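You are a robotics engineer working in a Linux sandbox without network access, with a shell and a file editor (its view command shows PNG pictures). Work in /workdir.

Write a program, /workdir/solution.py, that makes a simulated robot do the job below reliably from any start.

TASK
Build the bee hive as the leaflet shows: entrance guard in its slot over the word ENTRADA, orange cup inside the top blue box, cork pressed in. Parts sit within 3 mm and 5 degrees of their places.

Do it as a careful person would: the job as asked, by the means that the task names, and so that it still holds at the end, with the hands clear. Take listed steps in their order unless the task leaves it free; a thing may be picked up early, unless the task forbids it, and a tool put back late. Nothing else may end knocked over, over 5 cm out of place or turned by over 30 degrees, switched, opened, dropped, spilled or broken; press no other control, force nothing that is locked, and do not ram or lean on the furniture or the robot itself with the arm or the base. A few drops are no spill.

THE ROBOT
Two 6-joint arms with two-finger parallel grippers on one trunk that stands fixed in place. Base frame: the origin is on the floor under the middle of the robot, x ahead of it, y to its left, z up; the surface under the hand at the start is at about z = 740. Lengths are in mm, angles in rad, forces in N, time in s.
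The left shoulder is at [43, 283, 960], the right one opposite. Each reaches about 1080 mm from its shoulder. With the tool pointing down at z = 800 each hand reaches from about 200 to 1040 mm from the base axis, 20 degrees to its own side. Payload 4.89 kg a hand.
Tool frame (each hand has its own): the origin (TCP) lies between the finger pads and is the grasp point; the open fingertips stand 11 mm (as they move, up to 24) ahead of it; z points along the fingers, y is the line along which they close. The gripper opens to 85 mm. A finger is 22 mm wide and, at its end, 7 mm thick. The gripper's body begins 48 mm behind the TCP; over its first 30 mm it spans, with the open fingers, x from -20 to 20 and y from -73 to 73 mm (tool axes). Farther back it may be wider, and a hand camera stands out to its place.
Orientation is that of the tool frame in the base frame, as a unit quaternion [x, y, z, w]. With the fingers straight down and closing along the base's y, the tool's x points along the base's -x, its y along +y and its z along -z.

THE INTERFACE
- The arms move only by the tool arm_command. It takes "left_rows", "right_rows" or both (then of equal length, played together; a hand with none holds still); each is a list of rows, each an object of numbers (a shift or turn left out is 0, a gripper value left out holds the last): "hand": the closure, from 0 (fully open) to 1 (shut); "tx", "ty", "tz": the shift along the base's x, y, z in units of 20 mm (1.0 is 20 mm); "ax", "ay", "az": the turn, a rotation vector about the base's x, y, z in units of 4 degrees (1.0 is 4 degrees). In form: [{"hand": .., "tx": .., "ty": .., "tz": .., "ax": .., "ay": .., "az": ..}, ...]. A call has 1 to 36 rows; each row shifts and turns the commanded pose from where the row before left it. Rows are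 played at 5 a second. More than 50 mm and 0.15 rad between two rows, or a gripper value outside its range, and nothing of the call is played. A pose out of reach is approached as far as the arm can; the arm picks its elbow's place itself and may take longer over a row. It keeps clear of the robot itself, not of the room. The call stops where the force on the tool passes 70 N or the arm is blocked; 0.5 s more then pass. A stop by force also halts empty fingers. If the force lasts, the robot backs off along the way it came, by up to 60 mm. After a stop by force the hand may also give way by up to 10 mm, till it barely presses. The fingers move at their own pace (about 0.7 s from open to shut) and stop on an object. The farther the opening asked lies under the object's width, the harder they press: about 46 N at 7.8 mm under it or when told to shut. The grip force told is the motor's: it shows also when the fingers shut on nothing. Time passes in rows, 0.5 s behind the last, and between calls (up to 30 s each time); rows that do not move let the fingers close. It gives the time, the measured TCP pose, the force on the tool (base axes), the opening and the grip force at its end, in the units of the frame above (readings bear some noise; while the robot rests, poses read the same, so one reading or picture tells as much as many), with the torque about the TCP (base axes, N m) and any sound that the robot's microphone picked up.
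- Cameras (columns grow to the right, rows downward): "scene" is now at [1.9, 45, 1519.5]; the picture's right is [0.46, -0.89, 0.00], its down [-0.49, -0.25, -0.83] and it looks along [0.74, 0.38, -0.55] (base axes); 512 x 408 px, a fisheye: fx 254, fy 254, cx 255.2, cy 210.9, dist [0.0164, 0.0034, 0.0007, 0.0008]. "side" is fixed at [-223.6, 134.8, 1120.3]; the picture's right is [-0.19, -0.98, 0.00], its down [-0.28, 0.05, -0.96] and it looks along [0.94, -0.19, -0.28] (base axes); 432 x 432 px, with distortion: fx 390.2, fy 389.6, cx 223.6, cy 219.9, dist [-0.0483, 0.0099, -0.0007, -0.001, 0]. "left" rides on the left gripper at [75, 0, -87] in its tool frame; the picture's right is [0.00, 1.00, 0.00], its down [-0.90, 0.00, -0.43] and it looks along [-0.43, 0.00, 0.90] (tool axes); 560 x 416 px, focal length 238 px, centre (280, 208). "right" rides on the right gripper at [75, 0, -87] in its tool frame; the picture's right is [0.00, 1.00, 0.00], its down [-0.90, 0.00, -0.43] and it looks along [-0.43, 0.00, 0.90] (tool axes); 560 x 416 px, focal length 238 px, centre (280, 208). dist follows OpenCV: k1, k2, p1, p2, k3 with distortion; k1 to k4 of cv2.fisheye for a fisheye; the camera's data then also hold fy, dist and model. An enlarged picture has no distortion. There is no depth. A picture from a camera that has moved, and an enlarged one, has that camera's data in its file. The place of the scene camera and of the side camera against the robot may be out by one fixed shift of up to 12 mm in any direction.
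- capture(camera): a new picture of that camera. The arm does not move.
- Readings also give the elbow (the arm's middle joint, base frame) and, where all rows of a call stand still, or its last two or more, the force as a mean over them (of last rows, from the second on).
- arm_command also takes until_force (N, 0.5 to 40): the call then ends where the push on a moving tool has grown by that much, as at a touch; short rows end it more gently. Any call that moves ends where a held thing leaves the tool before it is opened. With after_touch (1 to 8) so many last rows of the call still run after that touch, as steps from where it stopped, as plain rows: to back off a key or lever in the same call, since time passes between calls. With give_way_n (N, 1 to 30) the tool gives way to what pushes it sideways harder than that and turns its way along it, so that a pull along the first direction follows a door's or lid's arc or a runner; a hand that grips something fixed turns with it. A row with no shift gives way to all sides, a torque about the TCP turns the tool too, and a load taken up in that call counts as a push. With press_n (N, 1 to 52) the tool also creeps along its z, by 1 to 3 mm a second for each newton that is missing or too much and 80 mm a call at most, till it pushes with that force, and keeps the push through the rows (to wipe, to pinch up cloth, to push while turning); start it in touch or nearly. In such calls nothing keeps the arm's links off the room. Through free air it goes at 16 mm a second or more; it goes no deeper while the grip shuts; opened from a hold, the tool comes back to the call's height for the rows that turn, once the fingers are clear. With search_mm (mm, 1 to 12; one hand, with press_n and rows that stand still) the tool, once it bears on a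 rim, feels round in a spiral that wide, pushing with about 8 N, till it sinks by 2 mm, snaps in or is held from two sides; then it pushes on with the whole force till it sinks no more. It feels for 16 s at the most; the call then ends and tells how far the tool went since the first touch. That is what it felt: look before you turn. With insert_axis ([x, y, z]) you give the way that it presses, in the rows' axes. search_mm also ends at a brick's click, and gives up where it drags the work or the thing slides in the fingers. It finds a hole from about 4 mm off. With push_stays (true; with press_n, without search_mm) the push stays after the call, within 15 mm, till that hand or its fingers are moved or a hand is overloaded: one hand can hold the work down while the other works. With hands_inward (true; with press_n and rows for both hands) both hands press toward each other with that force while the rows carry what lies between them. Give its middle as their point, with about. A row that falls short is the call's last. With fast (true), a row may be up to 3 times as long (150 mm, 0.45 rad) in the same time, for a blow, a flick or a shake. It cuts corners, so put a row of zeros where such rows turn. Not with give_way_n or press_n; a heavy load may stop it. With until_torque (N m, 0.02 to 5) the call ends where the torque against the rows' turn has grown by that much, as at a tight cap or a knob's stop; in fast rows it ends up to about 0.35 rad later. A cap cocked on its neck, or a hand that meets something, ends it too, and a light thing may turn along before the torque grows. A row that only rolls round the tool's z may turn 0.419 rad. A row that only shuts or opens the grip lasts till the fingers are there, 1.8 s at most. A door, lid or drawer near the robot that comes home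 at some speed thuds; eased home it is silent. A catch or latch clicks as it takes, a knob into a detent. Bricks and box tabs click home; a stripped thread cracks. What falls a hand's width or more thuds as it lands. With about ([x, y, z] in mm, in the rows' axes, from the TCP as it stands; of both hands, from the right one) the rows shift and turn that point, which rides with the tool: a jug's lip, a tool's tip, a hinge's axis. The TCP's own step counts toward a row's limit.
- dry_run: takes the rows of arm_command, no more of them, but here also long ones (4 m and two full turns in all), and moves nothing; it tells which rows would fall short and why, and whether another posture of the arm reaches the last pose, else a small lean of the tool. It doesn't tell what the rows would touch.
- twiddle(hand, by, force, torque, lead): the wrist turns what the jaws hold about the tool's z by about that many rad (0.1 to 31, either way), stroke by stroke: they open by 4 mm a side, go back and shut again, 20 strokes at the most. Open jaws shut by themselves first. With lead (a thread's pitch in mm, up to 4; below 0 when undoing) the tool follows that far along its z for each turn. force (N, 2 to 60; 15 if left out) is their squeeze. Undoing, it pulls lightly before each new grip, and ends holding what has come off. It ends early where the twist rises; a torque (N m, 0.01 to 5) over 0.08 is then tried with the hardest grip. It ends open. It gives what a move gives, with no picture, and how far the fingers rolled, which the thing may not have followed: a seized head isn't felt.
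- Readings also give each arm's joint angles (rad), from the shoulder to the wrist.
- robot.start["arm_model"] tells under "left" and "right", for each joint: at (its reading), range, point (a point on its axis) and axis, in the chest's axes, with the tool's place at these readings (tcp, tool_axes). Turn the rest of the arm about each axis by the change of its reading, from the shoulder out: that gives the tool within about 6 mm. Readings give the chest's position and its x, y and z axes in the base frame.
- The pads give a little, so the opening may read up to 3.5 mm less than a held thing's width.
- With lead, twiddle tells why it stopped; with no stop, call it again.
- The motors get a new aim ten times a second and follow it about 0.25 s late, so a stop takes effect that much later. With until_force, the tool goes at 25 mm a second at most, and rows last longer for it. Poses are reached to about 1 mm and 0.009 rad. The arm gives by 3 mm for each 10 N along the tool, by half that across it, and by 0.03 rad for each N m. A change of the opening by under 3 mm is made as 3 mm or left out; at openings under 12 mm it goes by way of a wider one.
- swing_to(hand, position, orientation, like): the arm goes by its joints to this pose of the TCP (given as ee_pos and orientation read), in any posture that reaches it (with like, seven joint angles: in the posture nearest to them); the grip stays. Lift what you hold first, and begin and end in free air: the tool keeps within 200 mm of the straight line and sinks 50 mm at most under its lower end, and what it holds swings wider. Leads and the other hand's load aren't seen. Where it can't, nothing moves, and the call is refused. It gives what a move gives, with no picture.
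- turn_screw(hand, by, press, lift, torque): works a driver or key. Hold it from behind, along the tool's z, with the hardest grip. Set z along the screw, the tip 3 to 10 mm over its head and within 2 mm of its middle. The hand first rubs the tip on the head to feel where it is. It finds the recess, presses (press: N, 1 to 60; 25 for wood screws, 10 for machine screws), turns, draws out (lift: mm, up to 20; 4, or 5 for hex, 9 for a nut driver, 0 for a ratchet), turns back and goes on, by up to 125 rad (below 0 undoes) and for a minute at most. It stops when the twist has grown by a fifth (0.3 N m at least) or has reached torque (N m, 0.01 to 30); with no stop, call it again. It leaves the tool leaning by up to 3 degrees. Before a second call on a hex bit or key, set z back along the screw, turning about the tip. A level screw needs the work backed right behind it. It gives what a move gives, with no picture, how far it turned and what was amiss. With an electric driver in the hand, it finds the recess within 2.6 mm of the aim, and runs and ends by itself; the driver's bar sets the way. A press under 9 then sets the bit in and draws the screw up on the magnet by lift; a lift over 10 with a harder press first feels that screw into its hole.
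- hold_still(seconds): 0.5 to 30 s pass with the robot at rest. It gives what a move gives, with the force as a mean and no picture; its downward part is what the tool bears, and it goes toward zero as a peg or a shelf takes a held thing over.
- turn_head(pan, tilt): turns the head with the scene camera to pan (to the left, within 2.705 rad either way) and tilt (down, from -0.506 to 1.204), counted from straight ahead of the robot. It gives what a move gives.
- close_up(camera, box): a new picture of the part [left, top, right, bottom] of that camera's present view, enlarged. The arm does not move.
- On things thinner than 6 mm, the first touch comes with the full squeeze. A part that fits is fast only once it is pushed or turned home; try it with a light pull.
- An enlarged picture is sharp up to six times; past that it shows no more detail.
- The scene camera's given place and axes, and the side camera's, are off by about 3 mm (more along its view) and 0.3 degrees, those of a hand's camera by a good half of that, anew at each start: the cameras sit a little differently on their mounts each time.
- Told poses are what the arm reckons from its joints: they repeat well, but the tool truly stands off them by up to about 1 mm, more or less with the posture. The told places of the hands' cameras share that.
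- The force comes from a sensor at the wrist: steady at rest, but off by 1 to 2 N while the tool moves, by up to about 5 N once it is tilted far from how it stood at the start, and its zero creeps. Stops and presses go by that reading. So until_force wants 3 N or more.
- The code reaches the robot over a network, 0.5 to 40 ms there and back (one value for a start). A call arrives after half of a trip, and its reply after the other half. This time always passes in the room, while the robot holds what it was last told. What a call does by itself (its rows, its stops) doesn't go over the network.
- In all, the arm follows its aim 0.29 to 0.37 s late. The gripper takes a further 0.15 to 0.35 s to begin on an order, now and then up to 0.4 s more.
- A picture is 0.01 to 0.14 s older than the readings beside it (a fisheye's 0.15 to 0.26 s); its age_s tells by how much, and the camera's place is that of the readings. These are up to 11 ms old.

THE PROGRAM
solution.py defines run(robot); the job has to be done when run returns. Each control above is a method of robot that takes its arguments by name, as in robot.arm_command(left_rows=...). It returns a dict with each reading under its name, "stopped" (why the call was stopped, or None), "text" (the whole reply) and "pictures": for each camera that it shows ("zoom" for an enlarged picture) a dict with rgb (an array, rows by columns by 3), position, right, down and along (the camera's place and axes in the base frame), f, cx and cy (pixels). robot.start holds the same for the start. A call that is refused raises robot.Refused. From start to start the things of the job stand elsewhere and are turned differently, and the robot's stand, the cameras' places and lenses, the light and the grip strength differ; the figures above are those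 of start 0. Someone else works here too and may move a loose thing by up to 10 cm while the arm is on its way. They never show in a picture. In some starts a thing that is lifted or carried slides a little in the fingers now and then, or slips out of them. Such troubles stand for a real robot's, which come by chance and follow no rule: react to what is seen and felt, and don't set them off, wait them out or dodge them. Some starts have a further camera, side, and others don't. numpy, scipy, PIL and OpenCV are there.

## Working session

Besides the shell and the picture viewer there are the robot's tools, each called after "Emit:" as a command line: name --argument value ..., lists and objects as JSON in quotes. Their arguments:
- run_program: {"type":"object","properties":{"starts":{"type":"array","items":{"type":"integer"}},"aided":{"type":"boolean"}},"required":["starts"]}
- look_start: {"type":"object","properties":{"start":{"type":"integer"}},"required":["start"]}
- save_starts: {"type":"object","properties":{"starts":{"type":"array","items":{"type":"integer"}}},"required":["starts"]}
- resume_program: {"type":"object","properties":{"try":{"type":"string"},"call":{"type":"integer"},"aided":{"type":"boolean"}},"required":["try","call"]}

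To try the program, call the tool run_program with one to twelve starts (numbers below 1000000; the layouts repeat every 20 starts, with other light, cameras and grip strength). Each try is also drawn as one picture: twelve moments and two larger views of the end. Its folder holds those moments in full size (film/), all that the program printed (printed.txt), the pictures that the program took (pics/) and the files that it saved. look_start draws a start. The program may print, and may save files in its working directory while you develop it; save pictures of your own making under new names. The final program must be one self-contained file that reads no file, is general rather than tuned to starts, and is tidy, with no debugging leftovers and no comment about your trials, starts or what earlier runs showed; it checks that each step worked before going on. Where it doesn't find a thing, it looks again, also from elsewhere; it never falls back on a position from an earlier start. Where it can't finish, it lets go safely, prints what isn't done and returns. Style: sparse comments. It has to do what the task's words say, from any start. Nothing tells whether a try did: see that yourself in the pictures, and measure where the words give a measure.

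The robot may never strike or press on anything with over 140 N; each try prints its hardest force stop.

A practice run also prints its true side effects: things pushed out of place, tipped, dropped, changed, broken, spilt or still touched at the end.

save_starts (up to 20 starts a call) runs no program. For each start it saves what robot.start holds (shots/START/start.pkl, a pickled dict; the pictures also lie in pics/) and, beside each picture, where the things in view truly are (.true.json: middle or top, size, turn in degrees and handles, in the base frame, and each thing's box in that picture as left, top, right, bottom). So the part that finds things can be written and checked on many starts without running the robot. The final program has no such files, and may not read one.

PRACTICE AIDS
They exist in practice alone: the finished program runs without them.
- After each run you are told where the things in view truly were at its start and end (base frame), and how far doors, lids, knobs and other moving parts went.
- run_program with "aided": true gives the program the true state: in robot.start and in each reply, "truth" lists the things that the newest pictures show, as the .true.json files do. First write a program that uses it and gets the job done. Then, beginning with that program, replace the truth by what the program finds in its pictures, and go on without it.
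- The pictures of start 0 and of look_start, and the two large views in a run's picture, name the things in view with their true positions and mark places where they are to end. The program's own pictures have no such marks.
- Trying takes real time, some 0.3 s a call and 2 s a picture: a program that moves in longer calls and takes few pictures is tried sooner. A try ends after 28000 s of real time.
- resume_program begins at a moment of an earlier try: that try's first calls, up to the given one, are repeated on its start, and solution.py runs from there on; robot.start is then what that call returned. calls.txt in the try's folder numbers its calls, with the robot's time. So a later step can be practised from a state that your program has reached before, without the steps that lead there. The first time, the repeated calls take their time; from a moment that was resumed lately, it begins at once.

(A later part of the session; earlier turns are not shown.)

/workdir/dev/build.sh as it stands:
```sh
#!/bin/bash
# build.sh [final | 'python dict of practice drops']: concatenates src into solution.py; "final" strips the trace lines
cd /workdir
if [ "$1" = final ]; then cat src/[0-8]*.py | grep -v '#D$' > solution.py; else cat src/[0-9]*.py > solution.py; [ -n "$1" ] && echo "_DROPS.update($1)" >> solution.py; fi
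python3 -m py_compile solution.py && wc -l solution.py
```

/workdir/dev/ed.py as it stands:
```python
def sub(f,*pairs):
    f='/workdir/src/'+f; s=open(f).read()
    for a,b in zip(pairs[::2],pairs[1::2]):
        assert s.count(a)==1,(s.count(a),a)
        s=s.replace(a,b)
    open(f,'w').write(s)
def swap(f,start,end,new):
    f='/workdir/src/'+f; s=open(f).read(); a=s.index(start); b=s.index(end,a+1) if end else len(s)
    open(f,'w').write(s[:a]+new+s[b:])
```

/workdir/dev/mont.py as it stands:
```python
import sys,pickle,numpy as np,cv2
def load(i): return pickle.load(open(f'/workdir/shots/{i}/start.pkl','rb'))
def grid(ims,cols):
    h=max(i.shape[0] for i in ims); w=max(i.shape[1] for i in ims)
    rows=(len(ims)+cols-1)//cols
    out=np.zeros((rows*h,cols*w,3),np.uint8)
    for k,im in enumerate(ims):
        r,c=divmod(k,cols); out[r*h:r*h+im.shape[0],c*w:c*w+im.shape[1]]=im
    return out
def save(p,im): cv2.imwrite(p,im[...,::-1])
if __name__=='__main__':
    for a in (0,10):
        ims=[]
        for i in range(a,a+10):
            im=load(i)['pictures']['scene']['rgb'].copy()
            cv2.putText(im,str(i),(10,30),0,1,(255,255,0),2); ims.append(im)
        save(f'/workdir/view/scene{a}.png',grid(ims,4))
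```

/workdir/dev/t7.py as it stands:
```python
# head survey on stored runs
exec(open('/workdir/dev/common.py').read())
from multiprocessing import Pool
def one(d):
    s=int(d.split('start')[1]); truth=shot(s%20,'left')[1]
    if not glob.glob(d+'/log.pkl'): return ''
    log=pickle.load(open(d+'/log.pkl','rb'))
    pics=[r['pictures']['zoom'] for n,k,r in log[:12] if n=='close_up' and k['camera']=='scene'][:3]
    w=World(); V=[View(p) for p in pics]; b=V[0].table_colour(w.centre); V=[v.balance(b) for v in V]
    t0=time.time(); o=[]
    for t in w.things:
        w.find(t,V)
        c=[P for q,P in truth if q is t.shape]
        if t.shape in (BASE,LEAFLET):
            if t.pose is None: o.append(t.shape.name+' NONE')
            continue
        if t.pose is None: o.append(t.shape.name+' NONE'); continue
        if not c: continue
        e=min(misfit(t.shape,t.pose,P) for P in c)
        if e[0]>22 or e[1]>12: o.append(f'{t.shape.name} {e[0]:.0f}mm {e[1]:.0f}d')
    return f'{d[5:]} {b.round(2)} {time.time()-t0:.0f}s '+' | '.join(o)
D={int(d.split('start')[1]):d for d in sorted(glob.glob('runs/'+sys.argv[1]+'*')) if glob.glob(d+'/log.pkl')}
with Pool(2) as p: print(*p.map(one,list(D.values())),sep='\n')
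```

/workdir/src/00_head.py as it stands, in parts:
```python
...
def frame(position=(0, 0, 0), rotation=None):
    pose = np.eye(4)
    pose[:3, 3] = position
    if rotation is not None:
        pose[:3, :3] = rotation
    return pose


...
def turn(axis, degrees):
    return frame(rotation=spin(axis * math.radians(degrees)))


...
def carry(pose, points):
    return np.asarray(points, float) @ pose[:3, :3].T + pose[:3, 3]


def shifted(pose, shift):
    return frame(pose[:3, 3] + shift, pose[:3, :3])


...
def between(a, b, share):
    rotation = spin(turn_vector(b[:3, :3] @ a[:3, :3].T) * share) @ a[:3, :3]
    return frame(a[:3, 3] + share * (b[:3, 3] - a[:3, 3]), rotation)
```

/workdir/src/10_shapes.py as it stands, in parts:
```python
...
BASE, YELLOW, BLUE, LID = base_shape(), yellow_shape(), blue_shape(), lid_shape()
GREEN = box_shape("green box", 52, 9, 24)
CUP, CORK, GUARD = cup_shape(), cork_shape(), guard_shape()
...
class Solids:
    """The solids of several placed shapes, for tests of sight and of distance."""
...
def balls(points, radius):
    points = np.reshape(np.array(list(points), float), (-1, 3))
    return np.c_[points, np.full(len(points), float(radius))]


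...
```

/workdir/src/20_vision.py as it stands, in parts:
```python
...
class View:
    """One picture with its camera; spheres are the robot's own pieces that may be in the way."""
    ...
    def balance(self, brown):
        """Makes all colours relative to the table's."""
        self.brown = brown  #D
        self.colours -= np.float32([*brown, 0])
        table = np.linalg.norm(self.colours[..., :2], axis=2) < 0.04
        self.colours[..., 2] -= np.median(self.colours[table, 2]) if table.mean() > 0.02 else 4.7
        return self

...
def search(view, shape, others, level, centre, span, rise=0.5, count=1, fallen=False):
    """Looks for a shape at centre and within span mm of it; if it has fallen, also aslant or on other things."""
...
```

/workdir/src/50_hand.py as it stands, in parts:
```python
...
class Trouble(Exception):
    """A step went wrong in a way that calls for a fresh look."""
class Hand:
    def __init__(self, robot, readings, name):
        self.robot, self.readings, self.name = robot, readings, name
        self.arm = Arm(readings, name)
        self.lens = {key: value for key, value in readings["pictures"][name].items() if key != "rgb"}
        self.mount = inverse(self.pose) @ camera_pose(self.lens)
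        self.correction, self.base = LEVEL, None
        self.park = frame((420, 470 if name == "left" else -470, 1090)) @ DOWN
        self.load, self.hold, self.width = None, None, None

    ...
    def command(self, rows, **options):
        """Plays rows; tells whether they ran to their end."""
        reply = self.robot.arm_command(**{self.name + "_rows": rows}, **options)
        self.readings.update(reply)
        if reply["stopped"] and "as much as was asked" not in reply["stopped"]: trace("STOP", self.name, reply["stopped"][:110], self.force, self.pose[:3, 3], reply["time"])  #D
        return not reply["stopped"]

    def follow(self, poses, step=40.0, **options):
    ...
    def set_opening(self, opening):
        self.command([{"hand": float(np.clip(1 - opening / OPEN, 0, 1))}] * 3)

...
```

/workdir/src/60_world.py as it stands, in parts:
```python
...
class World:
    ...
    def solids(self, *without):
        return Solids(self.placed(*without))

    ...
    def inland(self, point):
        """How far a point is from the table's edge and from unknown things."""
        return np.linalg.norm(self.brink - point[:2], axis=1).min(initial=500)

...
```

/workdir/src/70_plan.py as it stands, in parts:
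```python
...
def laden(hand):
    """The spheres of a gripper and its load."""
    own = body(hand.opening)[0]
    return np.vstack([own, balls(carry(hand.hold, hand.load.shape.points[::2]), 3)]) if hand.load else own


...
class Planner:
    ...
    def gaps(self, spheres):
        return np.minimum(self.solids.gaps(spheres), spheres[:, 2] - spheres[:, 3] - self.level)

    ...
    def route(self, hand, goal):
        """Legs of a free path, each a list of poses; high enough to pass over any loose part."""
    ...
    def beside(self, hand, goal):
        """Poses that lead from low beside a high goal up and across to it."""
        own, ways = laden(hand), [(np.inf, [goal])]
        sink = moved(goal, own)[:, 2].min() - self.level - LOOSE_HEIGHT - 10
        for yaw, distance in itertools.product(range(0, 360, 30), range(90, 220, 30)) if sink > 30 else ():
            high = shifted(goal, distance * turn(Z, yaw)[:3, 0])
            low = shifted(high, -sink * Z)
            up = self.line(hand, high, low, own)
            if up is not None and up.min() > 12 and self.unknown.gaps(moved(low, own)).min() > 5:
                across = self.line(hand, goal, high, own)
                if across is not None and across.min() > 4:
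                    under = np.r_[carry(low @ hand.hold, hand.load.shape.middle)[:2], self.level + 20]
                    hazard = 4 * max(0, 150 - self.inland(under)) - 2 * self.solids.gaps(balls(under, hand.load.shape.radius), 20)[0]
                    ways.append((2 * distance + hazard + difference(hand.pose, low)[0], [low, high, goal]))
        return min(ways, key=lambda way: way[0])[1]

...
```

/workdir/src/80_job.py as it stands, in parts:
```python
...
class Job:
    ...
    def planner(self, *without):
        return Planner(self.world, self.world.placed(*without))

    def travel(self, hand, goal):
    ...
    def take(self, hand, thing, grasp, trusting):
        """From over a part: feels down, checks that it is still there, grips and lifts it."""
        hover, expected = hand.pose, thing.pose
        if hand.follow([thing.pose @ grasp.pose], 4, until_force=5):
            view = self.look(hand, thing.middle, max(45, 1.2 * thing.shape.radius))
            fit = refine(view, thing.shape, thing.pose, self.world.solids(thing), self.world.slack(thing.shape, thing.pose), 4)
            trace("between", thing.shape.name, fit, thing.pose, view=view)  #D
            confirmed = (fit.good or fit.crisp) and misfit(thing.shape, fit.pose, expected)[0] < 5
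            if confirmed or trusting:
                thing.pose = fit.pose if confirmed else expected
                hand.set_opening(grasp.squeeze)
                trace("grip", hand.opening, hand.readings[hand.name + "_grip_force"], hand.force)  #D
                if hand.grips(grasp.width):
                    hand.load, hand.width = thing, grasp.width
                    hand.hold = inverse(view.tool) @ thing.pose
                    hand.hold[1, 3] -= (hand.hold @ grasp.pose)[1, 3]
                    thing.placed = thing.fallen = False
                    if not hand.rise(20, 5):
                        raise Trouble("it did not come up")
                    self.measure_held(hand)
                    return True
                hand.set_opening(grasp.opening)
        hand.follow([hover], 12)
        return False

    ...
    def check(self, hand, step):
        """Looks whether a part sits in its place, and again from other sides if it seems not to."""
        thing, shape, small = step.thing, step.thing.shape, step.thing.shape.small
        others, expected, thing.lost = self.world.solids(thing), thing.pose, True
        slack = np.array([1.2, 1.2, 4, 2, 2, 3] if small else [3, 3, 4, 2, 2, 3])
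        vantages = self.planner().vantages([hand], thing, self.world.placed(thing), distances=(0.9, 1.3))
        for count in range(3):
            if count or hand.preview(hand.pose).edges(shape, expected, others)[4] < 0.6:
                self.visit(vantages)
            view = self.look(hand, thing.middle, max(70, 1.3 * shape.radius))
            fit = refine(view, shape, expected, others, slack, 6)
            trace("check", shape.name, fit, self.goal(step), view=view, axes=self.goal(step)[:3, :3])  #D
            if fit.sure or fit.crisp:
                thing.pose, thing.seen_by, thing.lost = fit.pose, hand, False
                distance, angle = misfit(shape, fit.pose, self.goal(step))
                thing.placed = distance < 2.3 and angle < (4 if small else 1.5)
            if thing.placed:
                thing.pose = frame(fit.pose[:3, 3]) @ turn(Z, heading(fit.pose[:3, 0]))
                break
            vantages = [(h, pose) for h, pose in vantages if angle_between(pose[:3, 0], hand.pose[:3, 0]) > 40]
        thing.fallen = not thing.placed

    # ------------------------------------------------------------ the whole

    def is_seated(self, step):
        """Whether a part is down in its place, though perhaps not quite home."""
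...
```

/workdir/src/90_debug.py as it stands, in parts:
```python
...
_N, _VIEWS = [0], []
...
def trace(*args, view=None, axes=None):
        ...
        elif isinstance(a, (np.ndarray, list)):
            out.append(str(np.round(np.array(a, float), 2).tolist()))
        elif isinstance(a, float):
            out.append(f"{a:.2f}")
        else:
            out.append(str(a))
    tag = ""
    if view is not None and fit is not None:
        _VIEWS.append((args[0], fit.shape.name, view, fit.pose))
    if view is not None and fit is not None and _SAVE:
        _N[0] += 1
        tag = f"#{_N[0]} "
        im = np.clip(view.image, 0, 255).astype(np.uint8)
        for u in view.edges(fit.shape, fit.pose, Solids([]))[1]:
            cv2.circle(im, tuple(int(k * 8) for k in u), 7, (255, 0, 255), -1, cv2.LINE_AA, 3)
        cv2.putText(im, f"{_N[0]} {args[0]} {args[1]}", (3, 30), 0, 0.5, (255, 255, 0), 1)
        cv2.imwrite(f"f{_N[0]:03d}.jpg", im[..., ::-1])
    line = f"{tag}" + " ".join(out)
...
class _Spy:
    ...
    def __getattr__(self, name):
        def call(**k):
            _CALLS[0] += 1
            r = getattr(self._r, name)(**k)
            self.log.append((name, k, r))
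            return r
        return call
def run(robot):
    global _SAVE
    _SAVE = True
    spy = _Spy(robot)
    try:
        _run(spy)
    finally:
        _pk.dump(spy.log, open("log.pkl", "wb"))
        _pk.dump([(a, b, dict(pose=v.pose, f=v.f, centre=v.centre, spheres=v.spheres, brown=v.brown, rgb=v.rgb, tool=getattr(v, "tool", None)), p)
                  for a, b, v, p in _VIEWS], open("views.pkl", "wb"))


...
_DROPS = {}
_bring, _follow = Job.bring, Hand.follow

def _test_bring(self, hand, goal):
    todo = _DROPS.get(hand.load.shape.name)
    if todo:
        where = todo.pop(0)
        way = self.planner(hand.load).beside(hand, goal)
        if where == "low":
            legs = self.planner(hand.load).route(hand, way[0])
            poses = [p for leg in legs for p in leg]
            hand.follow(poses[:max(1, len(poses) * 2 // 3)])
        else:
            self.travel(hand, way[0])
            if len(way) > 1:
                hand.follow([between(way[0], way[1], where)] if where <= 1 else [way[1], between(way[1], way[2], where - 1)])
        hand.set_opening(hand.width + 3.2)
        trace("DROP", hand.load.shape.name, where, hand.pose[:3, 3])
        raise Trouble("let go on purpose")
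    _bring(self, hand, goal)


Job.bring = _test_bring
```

```bash
cd /workdir && grep -A14 "TROUBLE" runs/018_start57/trace.txt | cut -c1-175
```

```text
c48 32s TROUBLE yellow box stopped on the way
c52 33s #26 spot yellow box [[865.4, 144.6, 739.6] yaw -84.5 tilt 0.0 e0.97 c0.96 s1.00 m78 r13] d[32.3, 62.9, -31.6] w[-0.1, 0.3, 2.0]
c52 33s plan yellow box [left cost 0.1 later None drop 0.0 place lean 0 cam -180 at [785.0, 11.0, 764.0]] from [865.0, 145.0, 739.0] lean 0
c55 33s #27 spot yellow box [[866.0, 144.5, 739.2] yaw -84.5 tilt 0.0 e0.96 c0.96 s0.90 m96 r21] d[0.6, -0.3, 0.0] w[0.0, -0.0, 0.0]
c55 34s #28 spot parts block [[835.0, 304.9, 740.3] yaw -90.0 tilt 0.1 e0.94 c0.73 s1.00 m44] d[-0.1, -0.2, -0.0] w[0.0, 0.0, -0.0]
c58 34s #29 between yellow box [[866.1, 144.5, 739.4] yaw -84.5 tilt 0.1 e0.91 c0.98 s0.80 m62 r20] d[-0.0, 0.0, 0.2] w[-0.0, -0.0, 0.0]
c59 34s grip 17.30 42.50 [-1.0, 0.4, 0.7]
c61 34s #30 held yellow box [[865.7, 144.6, 759.0] yaw -84.6 tilt 0.1 e0.91 c0.98 s0.81 m66 r22] d[-0.3, -0.2, 0.3] w[0.2, -0.3, -0.2]
c66 34s #31 held yellow box [[785.5, 11.1, 776.6] yaw -90.0 tilt 0.4 e0.90 c0.99 s0.81 m65 r22] d[0.0, 0.0, 0.1] w[0.1, -0.0, 0.0]
c68 34s lower [0.17, -0.12, 0.19] [-0.7, -0.6, 0.5] [0.19, -0.15, 0.0]
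c71 34s #32 check yellow box [[785.1, 9.9, 764.0] yaw -90.0 tilt 0.2 e0.92 c0.97 s0.90 m78 r23] d[0.5, -0.1, -0.0] w[0.0, -0.2, -0.1]
c71 34s plan guard [left cost 2.5 later None drop 13.0 place lean 10 cam -0 at [721.0, 10.0, 776.0]] from [736.0, 389.0, 739.0] lean 28
c75 34s #33 spot guard [[735.5, 388.5, 739.3] yaw 80.8 tilt 37.8 e0.95 c0.87 s1.00 m35] d[-0.2, -0.2, 0.2] w[-0.0, -0.0, 0.2]
c76 35s #34 spot guard [[735.4, 388.6, 739.5] yaw 80.6 tilt 37.8 e0.96 c0.89 s1.00 m42] d[-0.3, -0.2, 0.4] w[-0.0, -0.0, -0.1]
c76 35s #35 spot cup [[693.0, 363.4, 739.9] yaw -0.0 tilt 0.0 e0.94 c0.89 s1.00 m38] d[0.4, -0.4, -0.2] w[0.0, 0.0, -0.0]
--
c234 83s TROUBLE cork stopped on the way
c238 151s #81 spot cork [[700.7, -9.2, 789.1] yaw -4.5 tilt 76.9 e0.82 c0.46 s1.00 m6] d[-17.0, -32.9, -168.7] w[71.5, -33.0, 34.0]
c239 153s #82 spot cork [[698.4, -8.5, 792.5] yaw -3.1 tilt 77.5 e0.36 c0.48 s1.00 m-99] d[-18.9, -32.2, -165.5] w[72.5, -32.3, 35.0]
c240 155s #83 spot cork [[693.9, 0.8, 750.1] yaw -28.0 tilt 12.4 e0.58 c0.35 s0.34 m3] d[-23.0, -12.3, -197.2] w[12.3, -3.2, 16.5]
c243 158s #84 spot cork [[589.9, 142.0, 739.9] yaw 0.0 tilt 0.0 e0.72 c0.92 s1.00 m7] d[-126.7, 131.9, -207.0] w[0.3, -0.3, 45.1]
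c244 159s #85 spot cork [[573.0, 137.5, 751.8] yaw 123.8 tilt 90.0 e0.67 c0.87 s1.00 m10] d[-132.1, 135.3, -209.2] w[94.7, 77.5, 121.1]
c244 160s plan cork [left cost 4.0 later 1.0203461734717758 drop 0.0 place lean 45 cam -165 at [675.0, 323.0, 740.0]] from [573.0, 138.0, 751.0] lean 45
c248 163s #86 spot cork [[574.4, 138.4, 752.0] yaw 123.8 tilt 90.0 e0.70 c0.88 s1.00 m9] d[1.5, 0.6, 0.7] w[0.0, -0.0, 0.0]
c249 163s #87 spot cork [[574.7, 137.3, 750.5] yaw 124.3 tilt 90.0 e0.86 c0.88 s1.00 m25] d[1.7, -0.4, -0.9] w[-0.0, 0.0, 0.5]
c252 163s #88 between cork [[574.8, 137.5, 750.3] yaw 124.3 tilt 90.0 e0.90 c0.97 s1.00 m27] d[0.1, 0.2, 0.5] w[-0.0, 0.0, 0.1]
c253 163s grip 24.00 41.50 [-1.1, -3.2, 3.6]
c255 163s #89 held cork [[575.1, 137.3, 770.6] yaw 124.5 tilt 90.4 e0.83 c0.80 s0.99 m20] d[0.1, 0.1, -0.2] w[0.1, 0.1, -0.1]
c259 163s #90 spot parts block [[834.5, 305.1, 739.5] yaw -89.7 tilt 0.1 e0.92 c0.87 s1.00 m31] d[-0.8, -0.4, -0.2] w[0.0, 0.0, 0.3]
c260 164s #91 held cork [[674.6, 322.1, 811.4] yaw 105.0 tilt 0.4 e0.87 c0.59 s0.98 m23] d[-0.4, -0.1, 0.4] w[-0.0, -0.5, 0.0]
c262 164s lower [0.38, -0.2, -0.38] [1.5, 1.6, -0.7] [-0.12, 0.0, -0.11]
```

```bash
cd /workdir && (dmesg 2>/dev/null | grep -iE "oom|killed" | tail -3); ls -la runs/018_start53/*.pkl | cut -c25-; cat > /tmp/e.py <<'E'
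exec(open('/workdir/dev/ed.py').read())
sub('90_debug.py','''        _VIEWS.append((args[0], fit.shape.name, view, fit.pose))
''','''        v = view
        _VIEWS.append((args[0], fit.shape.name, dict(pose=v.pose, f=v.f, centre=v.centre, spheres=v.spheres, brown=v.brown, rgb=v.rgb, tool=getattr(v, "tool", None)), fit.pose))
''','''        _pk.dump([(a, b, dict(pose=v.pose, f=v.f, centre=v.centre, spheres=v.spheres, brown=v.brown, rgb=v.rgb, tool=getattr(v, "tool", None)), p)
                  for a, b, v, p in _VIEWS], open("views.pkl", "wb"))
''','''        _pk.dump(_VIEWS, open("views.pkl", "wb"))
        import resource
        trace("peak MB", resource.getrusage(0).ru_maxrss // 1024)
''','''            self.log.append((name, k, r))
''','''            self.log.append((name, k, r if len(self.log) < 14 else {a: b for a, b in r.items() if a != "pictures"}))
''')
E
python3 /tmp/e.py; dev/build.sh; cat > dev/x1.py <<'E'
exec(open('/workdir/dev/common.py').read())
import resource,cProfile,pstats
print(resource.getrusage(0).ru_maxrss//1024)
V=pickle.load(open('runs/018_start57/views.pkl','rb')); print(len(V))
a,b,v,p=V[80]; P=v['pose']; pic=dict(rgb=v['rgb'],f=v['f'],cx=v['centre'][0]+.5,cy=v['centre'][1]+.5,position=P[:3,3],right=P[:3,0],down=P[:3,1],along=P[:3,2])
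w=View(pic,spheres=v['spheres']).balance(v['brown']); print(sum(x.nbytes for x in (w.image,w.colours,w.glare))/1e6,'MB a view')
B=frame((786,10,740))@turn(Z,-90)
oth=Solids([(BASE,B)]+[(s,shifted(B,z*Z)) for s,z in ((YELLOW,24),(GREEN,69),(BLUE,114),(BLUE,149),(LID,184))])
pr=cProfile.Profile(); pr.enable()
search(w,CORK,oth,740,np.array([717,24,958.]),200); search(w,CORK,oth,740,np.array([717,24,958.]),200,fallen=True)
pr.disable(); pstats.Stats(pr).sort_stats('cumtime').print_stats(6)
print(resource.getrusage(0).ru_maxrss//1024)
E
python3 dev/x1.py | cut -c1-140 | grep -v '^$'
```

```text
 52960105 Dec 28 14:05 runs/018_start53/log.pkl
 47714160 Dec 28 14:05 runs/018_start53/views.pkl
2073 solution.py
96
100
7.45472 MB a view
         1774197 function calls (1774072 primitive calls) in 5.341 seconds
   Ordered by: cumulative time
   List reduced from 237 to 6 due to restriction <6>
   ncalls  tottime  percall  cumtime  percall filename:lineno(function)
        2    0.002    0.001    5.341    2.671 /workdir/src/20_vision.py:313(search)
        5    0.428    0.086    5.205    1.041 /workdir/src/20_vision.py:255(match_near)
      245    0.195    0.001    2.514    0.010 /workdir/src/20_vision.py:209(refine)
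     2258    0.090    0.000    2.237    0.001 /workdir/src/20_vision.py:94(edges)
     7502    0.551    0.000    1.211    0.000 /workdir/src/10_shapes.py:298(cast)
     7368    0.036    0.000    1.168    0.000 /workdir/src/10_shapes.py:314(hide)
174
```

Emit:
run_program --starts '[45,49,51,52,54,55,58]'

```text
start 45: the program ran to its end; ended at 478 s after 255 calls; force stops 0; side effects: none; picture: runs/019_start45/film.png
truly, at the start (base frame, mm): entrance guard middle [904.0, 431.0, 753.0], turned -123.0 degrees; brood box middle [894.0, 152.0, 766.0], turned -91.0 degrees; upper brood box middle [845.0, -132.0, 766.0], turned 18.0 degrees; honey super middle [682.0, 165.0, 761.0], turned 46.0 degrees; honey super middle [669.0, -219.0, 761.0], turned -112.0 degrees; feeder cup middle [689.0, 317.0, 753.0], turned 84.0 degrees; hive lid middle [881.0, -308.0, 760.0], turned -15.0 degrees; vent cork middle [903.0, 26.0, 754.0], turned 101.0 degrees; parts block middle [835.0, 305.0, 748.0], turned -90.0 degrees
truly, at the end (base frame, mm): entrance guard middle [712.0, 9.0, 799.0], turned -90.0 degrees; brood box middle [781.0, 9.0, 791.0], turned -90.0 degrees; upper brood box middle [785.0, 10.0, 836.0], turned 90.0 degrees; honey super middle [786.0, 10.0, 911.0], turned 90.0 degrees; honey super middle [785.0, 10.0, 876.0], turned -90.0 degrees; feeder cup middle [785.0, 10.0, 908.0], turned 38.0 degrees; hive lid middle [785.0, 9.0, 945.0], turned -90.0 degrees; vent cork middle [785.0, 9.0, 951.0], turned 107.0 degrees
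yellow box: in its place
guard: in its place
green box: in its place
blue box: in its place
blue box: in its place
cup: in its place
lid: in its place
cork: in its place

start 49: the program ran to its end; ended at 467 s after 251 calls; force stops 0; side effects: none; picture: runs/019_start49/film.png
truly, at the start (base frame, mm): entrance guard middle [721.0, 325.0, 753.0], turned 34.0 degrees; brood box middle [774.0, 117.0, 766.0], turned -96.0 degrees; upper brood box middle [771.0, -212.0, 766.0], turned -91.0 degrees; honey super middle [585.0, 113.0, 761.0], turned -5.0 degrees; honey super middle [622.0, -201.0, 761.0], turned 85.0 degrees; feeder cup middle [647.0, 244.0, 753.0], turned 13.0 degrees; hive lid middle [705.0, -389.0, 760.0], turned -141.0 degrees; vent cork middle [777.0, 350.0, 754.0], turned -102.0 degrees; parts block middle [785.0, 255.0, 748.0], turned -90.0 degrees
truly, at the end (base frame, mm): entrance guard middle [662.0, -40.0, 799.0], turned -90.0 degrees; brood box middle [731.0, -40.0, 791.0], turned -90.0 degrees; upper brood box middle [735.0, -40.0, 836.0], turned -90.0 degrees; honey super middle [736.0, -40.0, 911.0], turned 90.0 degrees; honey super middle [736.0, -40.0, 876.0], turned 90.0 degrees; feeder cup middle [736.0, -40.0, 908.0], turned -32.0 degrees; hive lid middle [736.0, -40.0, 945.0], turned -90.0 degrees; vent cork middle [736.0, -40.0, 951.0], turned -131.0 degrees
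yellow box: in its place
guard: in its place
green box: in its place
blue box: in its place
blue box: in its place
cup: in its place
lid: in its place
cork: in its place

start 51: the program ran to its end; ended at 504 s after 260 calls; force stops 0; side effects: none; picture: runs/019_start51/film.png
truly, at the start (base frame, mm): entrance guard middle [841.0, 47.0, 753.0], turned -6.0 degrees; brood box middle [843.0, 163.0, 766.0], turned 5.0 degrees; upper brood box middle [820.0, -124.0, 766.0], turned -146.0 degrees; honey super middle [644.0, 202.0, 761.0], turned -92.0 degrees; honey super middle [618.0, -123.0, 761.0], turned -132.0 degrees; feeder cup middle [632.0, 381.0, 753.0], turned -35.0 degrees; hive lid middle [667.0, -309.0, 760.0], turned -86.0 degrees; vent cork middle [583.0, 68.0, 754.0], turned -97.0 degrees; parts block middle [785.0, 305.0, 748.0], turned -90.0 degrees; feeder bottle middle [780.0, -595.0, 822.0], turned -180.0 degrees
truly, at the end (base frame, mm): entrance guard middle [663.0, 10.0, 799.0], turned -90.0 degrees; brood box middle [731.0, 9.0, 791.0], turned -90.0 degrees; upper brood box middle [735.0, 9.0, 836.0], turned -90.0 degrees; honey super middle [735.0, 9.0, 911.0], turned -90.0 degrees; honey super middle [735.0, 9.0, 876.0], turned -90.0 degrees; feeder cup middle [734.0, 9.0, 908.0], turned -95.0 degrees; hive lid middle [734.0, 8.0, 945.0], turned -90.0 degrees; vent cork middle [734.0, 8.0, 951.0], turned -156.0 degrees
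yellow box: in its place
guard: in its place
green box: in its place
blue box: in its place
blue box: in its place
cup: in its place
lid: in its place
cork: in its place

start 52: the program ran to its end; ended at 531 s after 277 calls; force stops 0; side effects: none; picture: runs/019_start52/film.png
truly, at the start (base frame, mm): entrance guard middle [874.0, 343.0, 753.0], turned -169.0 degrees; brood box middle [811.0, 125.0, 766.0], turned -90.0 degrees; upper brood box middle [815.0, -205.0, 766.0], turned -90.0 degrees; honey super middle [618.0, 183.0, 761.0], turned -174.0 degrees; honey super middle [679.0, -166.0, 761.0], turned -180.0 degrees; feeder cup middle [575.0, 333.0, 753.0], turned -131.0 degrees; hive lid middle [659.0, -315.0, 760.0], turned -89.0 degrees; vent cork middle [694.0, 58.0, 754.0], turned 75.0 degrees; parts block middle [785.0, 255.0, 748.0], turned -90.0 degrees; leaflet middle [1011.0, -11.0, 873.0], turned -85.0 degrees
truly, at the end (base frame, mm): entrance guard middle [662.0, -40.0, 799.0], turned -90.0 degrees; brood box middle [732.0, -40.0, 791.0], turned -90.0 degrees; upper brood box middle [736.0, -40.0, 836.0], turned -90.0 degrees; honey super middle [736.0, -40.0, 911.0], turned -90.0 degrees; honey super middle [736.0, -40.0, 876.0], turned 90.0 degrees; feeder cup middle [736.0, -40.0, 908.0], turned -176.0 degrees; hive lid middle [735.0, -40.0, 945.0], turned -90.0 degrees; vent cork middle [735.0, -40.0, 951.0], turned -163.0 degrees
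yellow box: in its place
guard: in its place
green box: in its place
blue box: in its place
blue box: in its place
cup: in its place
lid: in its place
cork: in its place

start 54: the program ran to its end; ended at 490 s after 259 calls; force stops 0; side effects: none; picture: runs/019_start54/film.png
truly, at the start (base frame, mm): entrance guard middle [910.0, -23.0, 753.0], turned -100.0 degrees; brood box middle [844.0, 109.0, 766.0], turned -151.0 degrees; upper brood box middle [889.0, -207.0, 766.0], turned -93.0 degrees; honey super middle [677.0, 172.0, 761.0], turned -90.0 degrees; honey super middle [675.0, -227.0, 761.0], turned -92.0 degrees; feeder cup middle [708.0, 345.0, 753.0], turned 114.0 degrees; hive lid middle [797.0, -427.0, 760.0], turned -134.0 degrees; vent cork middle [944.0, 274.0, 754.0], turned -60.0 degrees; parts block middle [835.0, 255.0, 748.0], turned -90.0 degrees; feeder bottle middle [830.0, -645.0, 822.0], turned 180.0 degrees
truly, at the end (base frame, mm): entrance guard middle [713.0, -41.0, 799.0], turned -90.0 degrees; brood box middle [782.0, -41.0, 791.0], turned -90.0 degrees; upper brood box middle [786.0, -41.0, 836.0], turned -90.0 degrees; honey super middle [785.0, -41.0, 911.0], turned -90.0 degrees; honey super middle [785.0, -41.0, 876.0], turned -90.0 degrees; feeder cup middle [785.0, -41.0, 908.0], turned 68.0 degrees; hive lid middle [785.0, -40.0, 945.0], turned -90.0 degrees; vent cork middle [785.0, -40.0, 951.0], turned -101.0 degrees
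yellow box: in its place
guard: in its place
green box: in its place
blue box: in its place
blue box: in its place
cup: in its place
lid: in its place
cork: in its place

start 55: the program ran to its end; ended at 443 s after 236 calls; force stops 0; side effects: none; picture: runs/019_start55/film.png
truly, at the start (base frame, mm): entrance guard middle [544.0, 268.0, 753.0], turned -115.0 degrees; brood box middle [807.0, 201.0, 766.0], turned -18.0 degrees; upper brood box middle [802.0, -122.0, 766.0], turned -82.0 degrees; honey super middle [648.0, 225.0, 761.0], turned -90.0 degrees; honey super middle [624.0, -225.0, 761.0], turned 141.0 degrees; feeder cup middle [575.0, -26.0, 753.0], turned 96.0 degrees; hive lid middle [831.0, -304.0, 760.0], turned 17.0 degrees; vent cork middle [777.0, 427.0, 754.0], turned -128.0 degrees; feeder bottle middle [780.0, -545.0, 822.0], turned -180.0 degrees; parts block middle [785.0, 355.0, 748.0], turned -90.0 degrees
truly, at the end (base frame, mm): entrance guard middle [662.0, 59.0, 799.0], turned -90.0 degrees; brood box middle [732.0, 59.0, 791.0], turned -90.0 degrees; upper brood box middle [736.0, 59.0, 836.0], turned -90.0 degrees; honey super middle [736.0, 59.0, 911.0], turned -90.0 degrees; honey super middle [736.0, 59.0, 876.0], turned 90.0 degrees; feeder cup middle [736.0, 59.0, 908.0], turned 82.0 degrees; hive lid middle [736.0, 59.0, 945.0], turned 90.0 degrees; vent cork middle [736.0, 59.0, 951.0], turned -175.0 degrees
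yellow box: in its place
guard: in its place
green box: in its place
blue box: in its place
blue box: in its place
cup: in its place
lid: in its place
cork: in its place

start 58: the program ran to its end; ended at 454 s after 244 calls; force stops 0; side effects: none; picture: runs/019_start58/film.png
truly, at the start (base frame, mm): entrance guard middle [904.0, 173.0, 753.0], turned -10.0 degrees; brood box middle [801.0, -2.0, 766.0], turned -102.0 degrees; upper brood box middle [848.0, -290.0, 766.0], turned -97.0 degrees; honey super middle [635.0, 65.0, 761.0], turned 97.0 degrees; honey super middle [658.0, -323.0, 761.0], turned 116.0 degrees; feeder cup middle [556.0, -152.0, 753.0], turned -61.0 degrees; hive lid middle [687.0, -540.0, 760.0], turned -115.0 degrees; vent cork middle [842.0, 230.0, 752.0], turned -178.0 degrees; feeder bottle middle [780.0, -745.0, 822.0], turned -180.0 degrees; parts block middle [794.0, 161.0, 748.0], turned -87.0 degrees
truly, at the end (base frame, mm): entrance guard middle [663.0, -140.0, 799.0], turned -90.0 degrees; brood box middle [732.0, -139.0, 791.0], turned -90.0 degrees; upper brood box middle [735.0, -139.0, 836.0], turned -90.0 degrees; honey super middle [735.0, -139.0, 876.0], turned 90.0 degrees; honey super middle [736.0, -139.0, 911.0], turned 90.0 degrees; feeder cup middle [736.0, -140.0, 908.0], turned -31.0 degrees; hive lid middle [736.0, -140.0, 945.0], turned -90.0 degrees; vent cork middle [736.0, -140.0, 951.0], turned -79.0 degrees
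yellow box: in its place
guard: in its place
green box: in its place
blue box: in its place
blue box: in its place
cup: in its place
lid: in its place
cork: in its place
```

```bash
cd /workdir && mkdir -p backup && cp -r src backup/src_019
grep -h "peak MB" runs/019_*/trace.txt | cut -c1-60; for d in runs/019_* runs/018_start5[3679]; do echo "${d:5} lowers $(grep -c ' lower ' $d/trace.txt) guard $(grep -c 's guard ' $d/trace.txt) checks $(grep -c ' check ' $d/trace.txt) stops $(grep -c STOP $d/trace.txt) $(grep ' press ' $d/trace.txt | cut -d' ' -f4-)"; done
```

```text
c255 47s peak MB 213
c251 50s peak MB 208
c260 55s peak MB 214
c277 54s peak MB 221
c259 53s peak MB 215
c236 50s peak MB 205
c244 52s peak MB 209
019_start45 lowers 11 guard 1 checks 8 stops 0 [-0.05, 0.06, -1.66] [-2.4, -2.0, 53.3] False
019_start49 lowers 12 guard 1 checks 8 stops 0 [0.86, 0.24, -1.86] [-4.0, 2.8, 51.6] False
019_start51 lowers 11 guard 1 checks 8 stops 0 [0.34, -0.55, -2.42] [-4.7, 3.1, 51.4] False
019_start52 lowers 11 guard 1 checks 8 stops 0 [0.57, 0.67, -2.31] [-5.0, -3.5, 51.7] False
019_start54 lowers 11 guard 1 checks 8 stops 0 [-0.59, 0.0, -3.08] [-2.1, 2.4, 51.7] False
019_start55 lowers 9 guard 1 checks 8 stops 0 [0.17, -0.38, -1.72] [-3.8, 2.5, 52.6] False
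019_start58 lowers 9 guard 1 checks 9 stops 0 [0.2, 0.25, -1.22] [-7.7, -1.4, 52.5] False
018_start53 lowers 14 guard 1 checks 8 stops 0 [0.01, 0.36, -1.86] [-4.4, 2.9, 51.8] False
018_start56 lowers 9 guard 1 checks 8 stops 0 [0.43, 0.17, -2.32] [-4.6, -0.7, 50.7] False
018_start57 lowers 9 guard 1 checks 8 stops 2 [0.18, -0.05, -2.2] [-4.2, 2.0, 52.5] False
018_start59 lowers 12 guard 1 checks 8 stops 0 [-0.62, 0.52, -1.87] [-6.8, -2.5, 53.0] False
```

View /workdir/runs/019_start54/film.png

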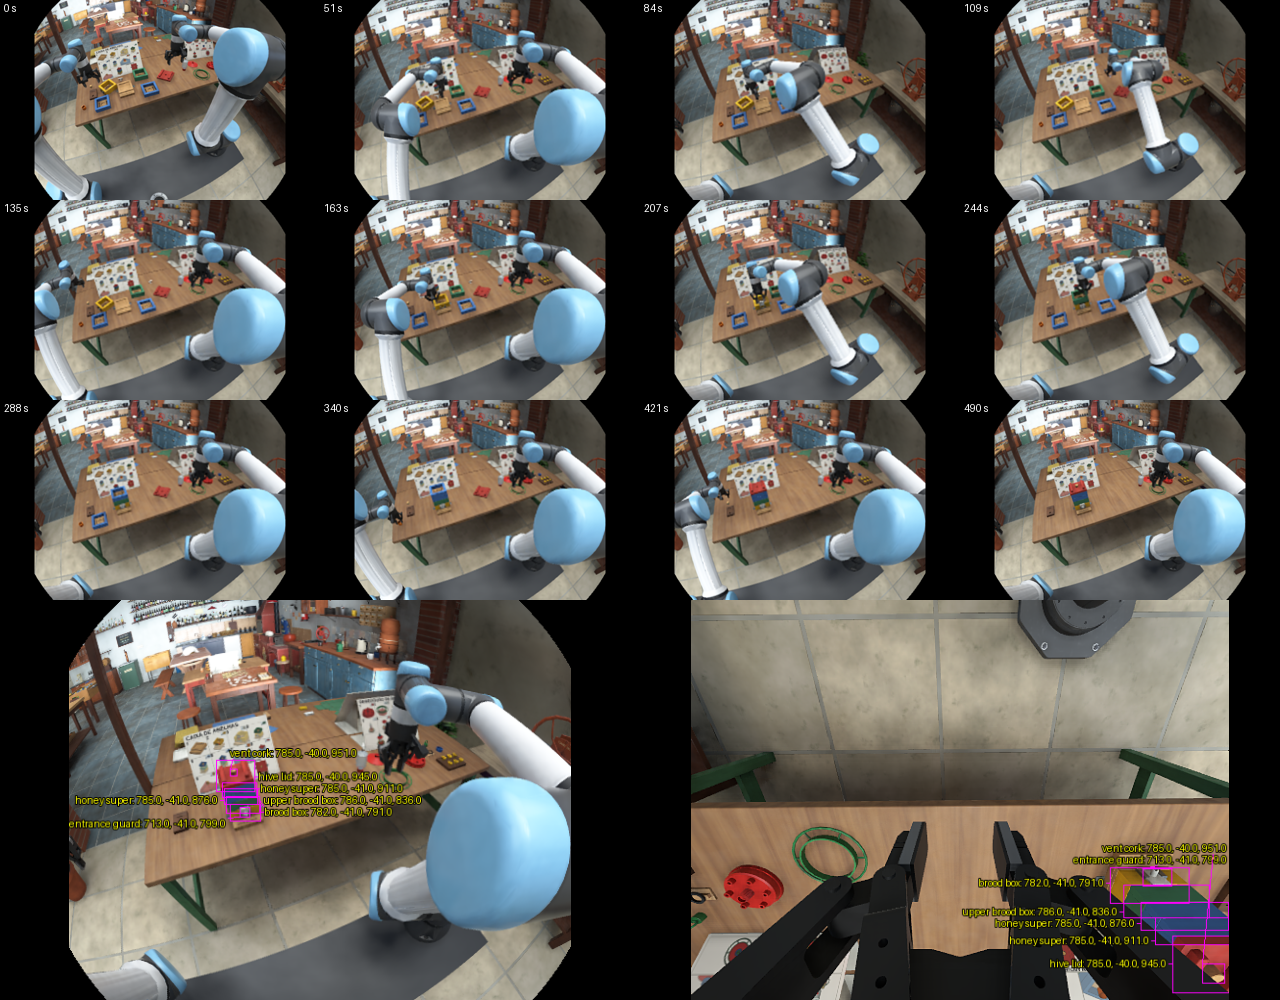

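```bash
cd /workdir && python3 - <<'E'
import pickle,glob,numpy as np
for d in sorted(glob.glob('runs/019_*')+glob.glob('runs/018_start5[3679]')+glob.glob('runs/014_start48')):
    log=pickle.load(open(d+'/log.pkl','rb')); o=[]
    for i,(n,k,r) in enumerate(log):
        s=[l[7:] for l in r.get('text','').split('\n') if l.startswith('heard')]
        if s or 'press_n' in k:
            h='left' if 'left_rows' in k else 'right'
            o.append(f"{i}:{k.get('press_n','-')}:{r[h+'_ee_pos'][2]}"+(f"<{s[0]}>" if s else ''))
    print(d[5:],*o)
print([k for k in r if 'hear' in k or 'sound' in k], [k for n,kk,r in log for k in r if 'hear' in k or 'sound' in k][:2])
E
```

```text
014_start48 226:25:971.9<snap> 234:50:988.8
018_start53 243:25:972.1 251:20:989.3 252:36:988.1<snap> 253:46:988.1 254:52:988.0
018_start56 235:25:973.6 243:20:989.8 244:36:989.5 245:46:988.5<snap> 246:52:988.4
018_start57 234:-:1006.5<thud> 289:25:973.9<snap> 297:20:988.8 298:36:988.7 299:46:988.3 300:52:988.2
018_start59 260:25:973.4 268:20:989.8 269:36:989.6 270:46:988.5<snap> 271:52:988.5
019_start45 239:25:971.2 247:20:990.1 248:36:988.9<snap> 249:46:988.8 250:52:988.7
019_start49 235:25:971.2 243:20:989.6 244:36:988.7<snap> 245:46:988.6 246:52:988.6
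019_start51 244:25:973.4 252:20:989.2 253:36:987.7<snap> 254:46:987.6 255:52:987.6
019_start52 261:25:970.9 269:20:988.6<snap> 270:36:988.4 271:46:988.3 272:52:988.2
019_start54 243:25:974.7 251:20:988.9 252:36:987.7<snap> 253:46:987.6 254:52:987.5
019_start55 220:25:971.4 228:20:990.5 229:36:989.0<snap> 230:46:988.9 231:52:989.0
019_start58 228:25:974.3 236:20:990.2 237:36:988.9<snap> 238:46:988.8 239:52:988.8
[] ['heard']
```

```bash
cd /workdir && python3 - <<'E'
import glob,re,numpy as np,pickle
for d in sorted(glob.glob('runs/019_*')+glob.glob('runs/018_start5[3679]')+glob.glob('runs/01[34]_start4[0234678]')+glob.glob('runs/014_start50')):
    o=[]
    for l in open(d+'/trace.txt'):
        m=re.search(r'^(c\d+) \S+ (#\d+) (spot|between|fixed) (.*?) \[\[.* e(\S+) .* d(\[.*?\]) w(\[.*?\])',l)
        if m and np.linalg.norm(eval(m[6])[:2])>(18 if m[3]=='spot' else 3) and float(m[5])>0.8: o.append(f'{m[1]}{m[2]} {m[3]} {m[4]} {np.round(eval(m[6])[:2])}')
    if o: print(d[5:],' | '.join(o)[:260])
log=pickle.load(open('runs/019_start45/log.pkl','rb')); print(repr(log[248][2]['heard']))
E
```

```text
013_start40 c204#71 spot lid [ 41. -62.]
013_start42 c28#9 spot guard [ -57. -102.]
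013_start43 c28#10 spot blue box [-32.   4.] | c28#11 spot cup [-32.   0.] | c30#14 spot cork [-35.   4.] | c32#17 spot blue box [-35.   5.] | c72#24 spot yellow box [-47. 169.] | c72#25 spot green box [-40.   8.] | c215#66 fixed blue box [2. 3.] | c219#67 spot lid [-31. 
014_start50 c97#43 spot cork [94. 95.] | c107#45 spot cork [160.   1.] | c110#47 spot cork [160. 176.]
018_start57 c52#26 spot yellow box [32. 63.] | c238#81 spot cork [-17. -33.]
018_start59 c57#31 spot blue box [-10. -30.]
019_start49 c84#44 spot green box [ 81. -21.]
019_start52 c219#77 spot cork [-44. -13.] | c220#78 spot cork [-44. -14.]
'snap'
```

```bash
cd /workdir && cat > /tmp/e.py <<'E'
exec(open('/workdir/dev/ed.py').read())
sub('50_hand.py','''        self.readings.update(reply)
        if reply''','''        self.readings.update(reply)
        self.snapped |= "snap" in str(reply.get("heard"))
        if reply''','self.load, self.hold, self.width = None, None, None','self.load, self.hold, self.width, self.snapped = None, None, None, False')
sub('80_job.py','''        thing.fallen = not thing.placed
''','''        thing.fallen = not thing.placed
        if thing.placed and shape is CORK and not any(hand.snapped for hand in self.hands):
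            thing.placed = False
            raise Trouble("it has not snapped home")
''','''                    thing.placed = thing.fallen = False
''','''                    thing.placed = thing.fallen = hand.snapped = False
''')
sub('70_plan.py','''                    hazard = 4 * max(0, 150 - self.inland(under)) - 2 * self.solids.gaps(balls(under, hand.load.shape.radius), 20)[0]
''','''                    hazard = 4 * max(0, (270 if shape.round else 150) - self.inland(under))
                    hazard -= 2 * self.solids.gaps(balls(under, shape.radius), 20)[0]
''','''        own, ways = laden(hand), [(np.inf, [goal])]
''','''        own, shape, ways = laden(hand), hand.load.shape, [(np.inf, [goal])]
''','carry(low @ hand.hold, hand.load.shape.middle)[:2]','carry(low @ hand.hold, shape.middle)[:2]')
swap('90_debug.py','def _test_bring','Job.bring = _test','''def _test_bring(self, hand, goal):
    if "random" in _DROPS:
        rng = np.random.default_rng(int(self.robot.start["pictures"]["left"]["rgb"].sum()))
        share, high = _DROPS.pop("random")
        for s in (YELLOW, GUARD, GREEN, BLUE, CUP, LID, CORK):
            if rng.random() < share:
                _DROPS[s.name] = [float(rng.uniform(0.4, 2)) if rng.random() < high else -float(rng.uniform(0.2, 1))]
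    todo = _DROPS.get(hand.load.shape.name)
    if todo:
        where = todo.pop(0)
        way = self.planner(hand.load).beside(hand, goal)
        if where < 0 or len(way) == 1:
            legs = self.planner(hand.load).route(hand, way[0])
            poses = [p for leg in legs for p in leg]
            hand.follow(poses[:max(1, round(len(poses) * (-where if where < 0 else 0.5 + where / 4)))])
        else:
            self.travel(hand, way[0])
            hand.follow([between(way[0], way[1], where)] if where <= 1 else [way[1], between(way[1], way[2], where - 1)])
        hand.set_opening(hand.width + 5)
        trace("DROP", hand.load.shape.name, where, carry(hand.pose @ hand.hold, hand.load.shape.middle))
        raise Trouble("let go on purpose")
    _bring(self, hand, goal)


''')
E
python3 /tmp/e.py; dev/build.sh '{"random":(0.5,0.6)}'
```

```text
2084 solution.py
```

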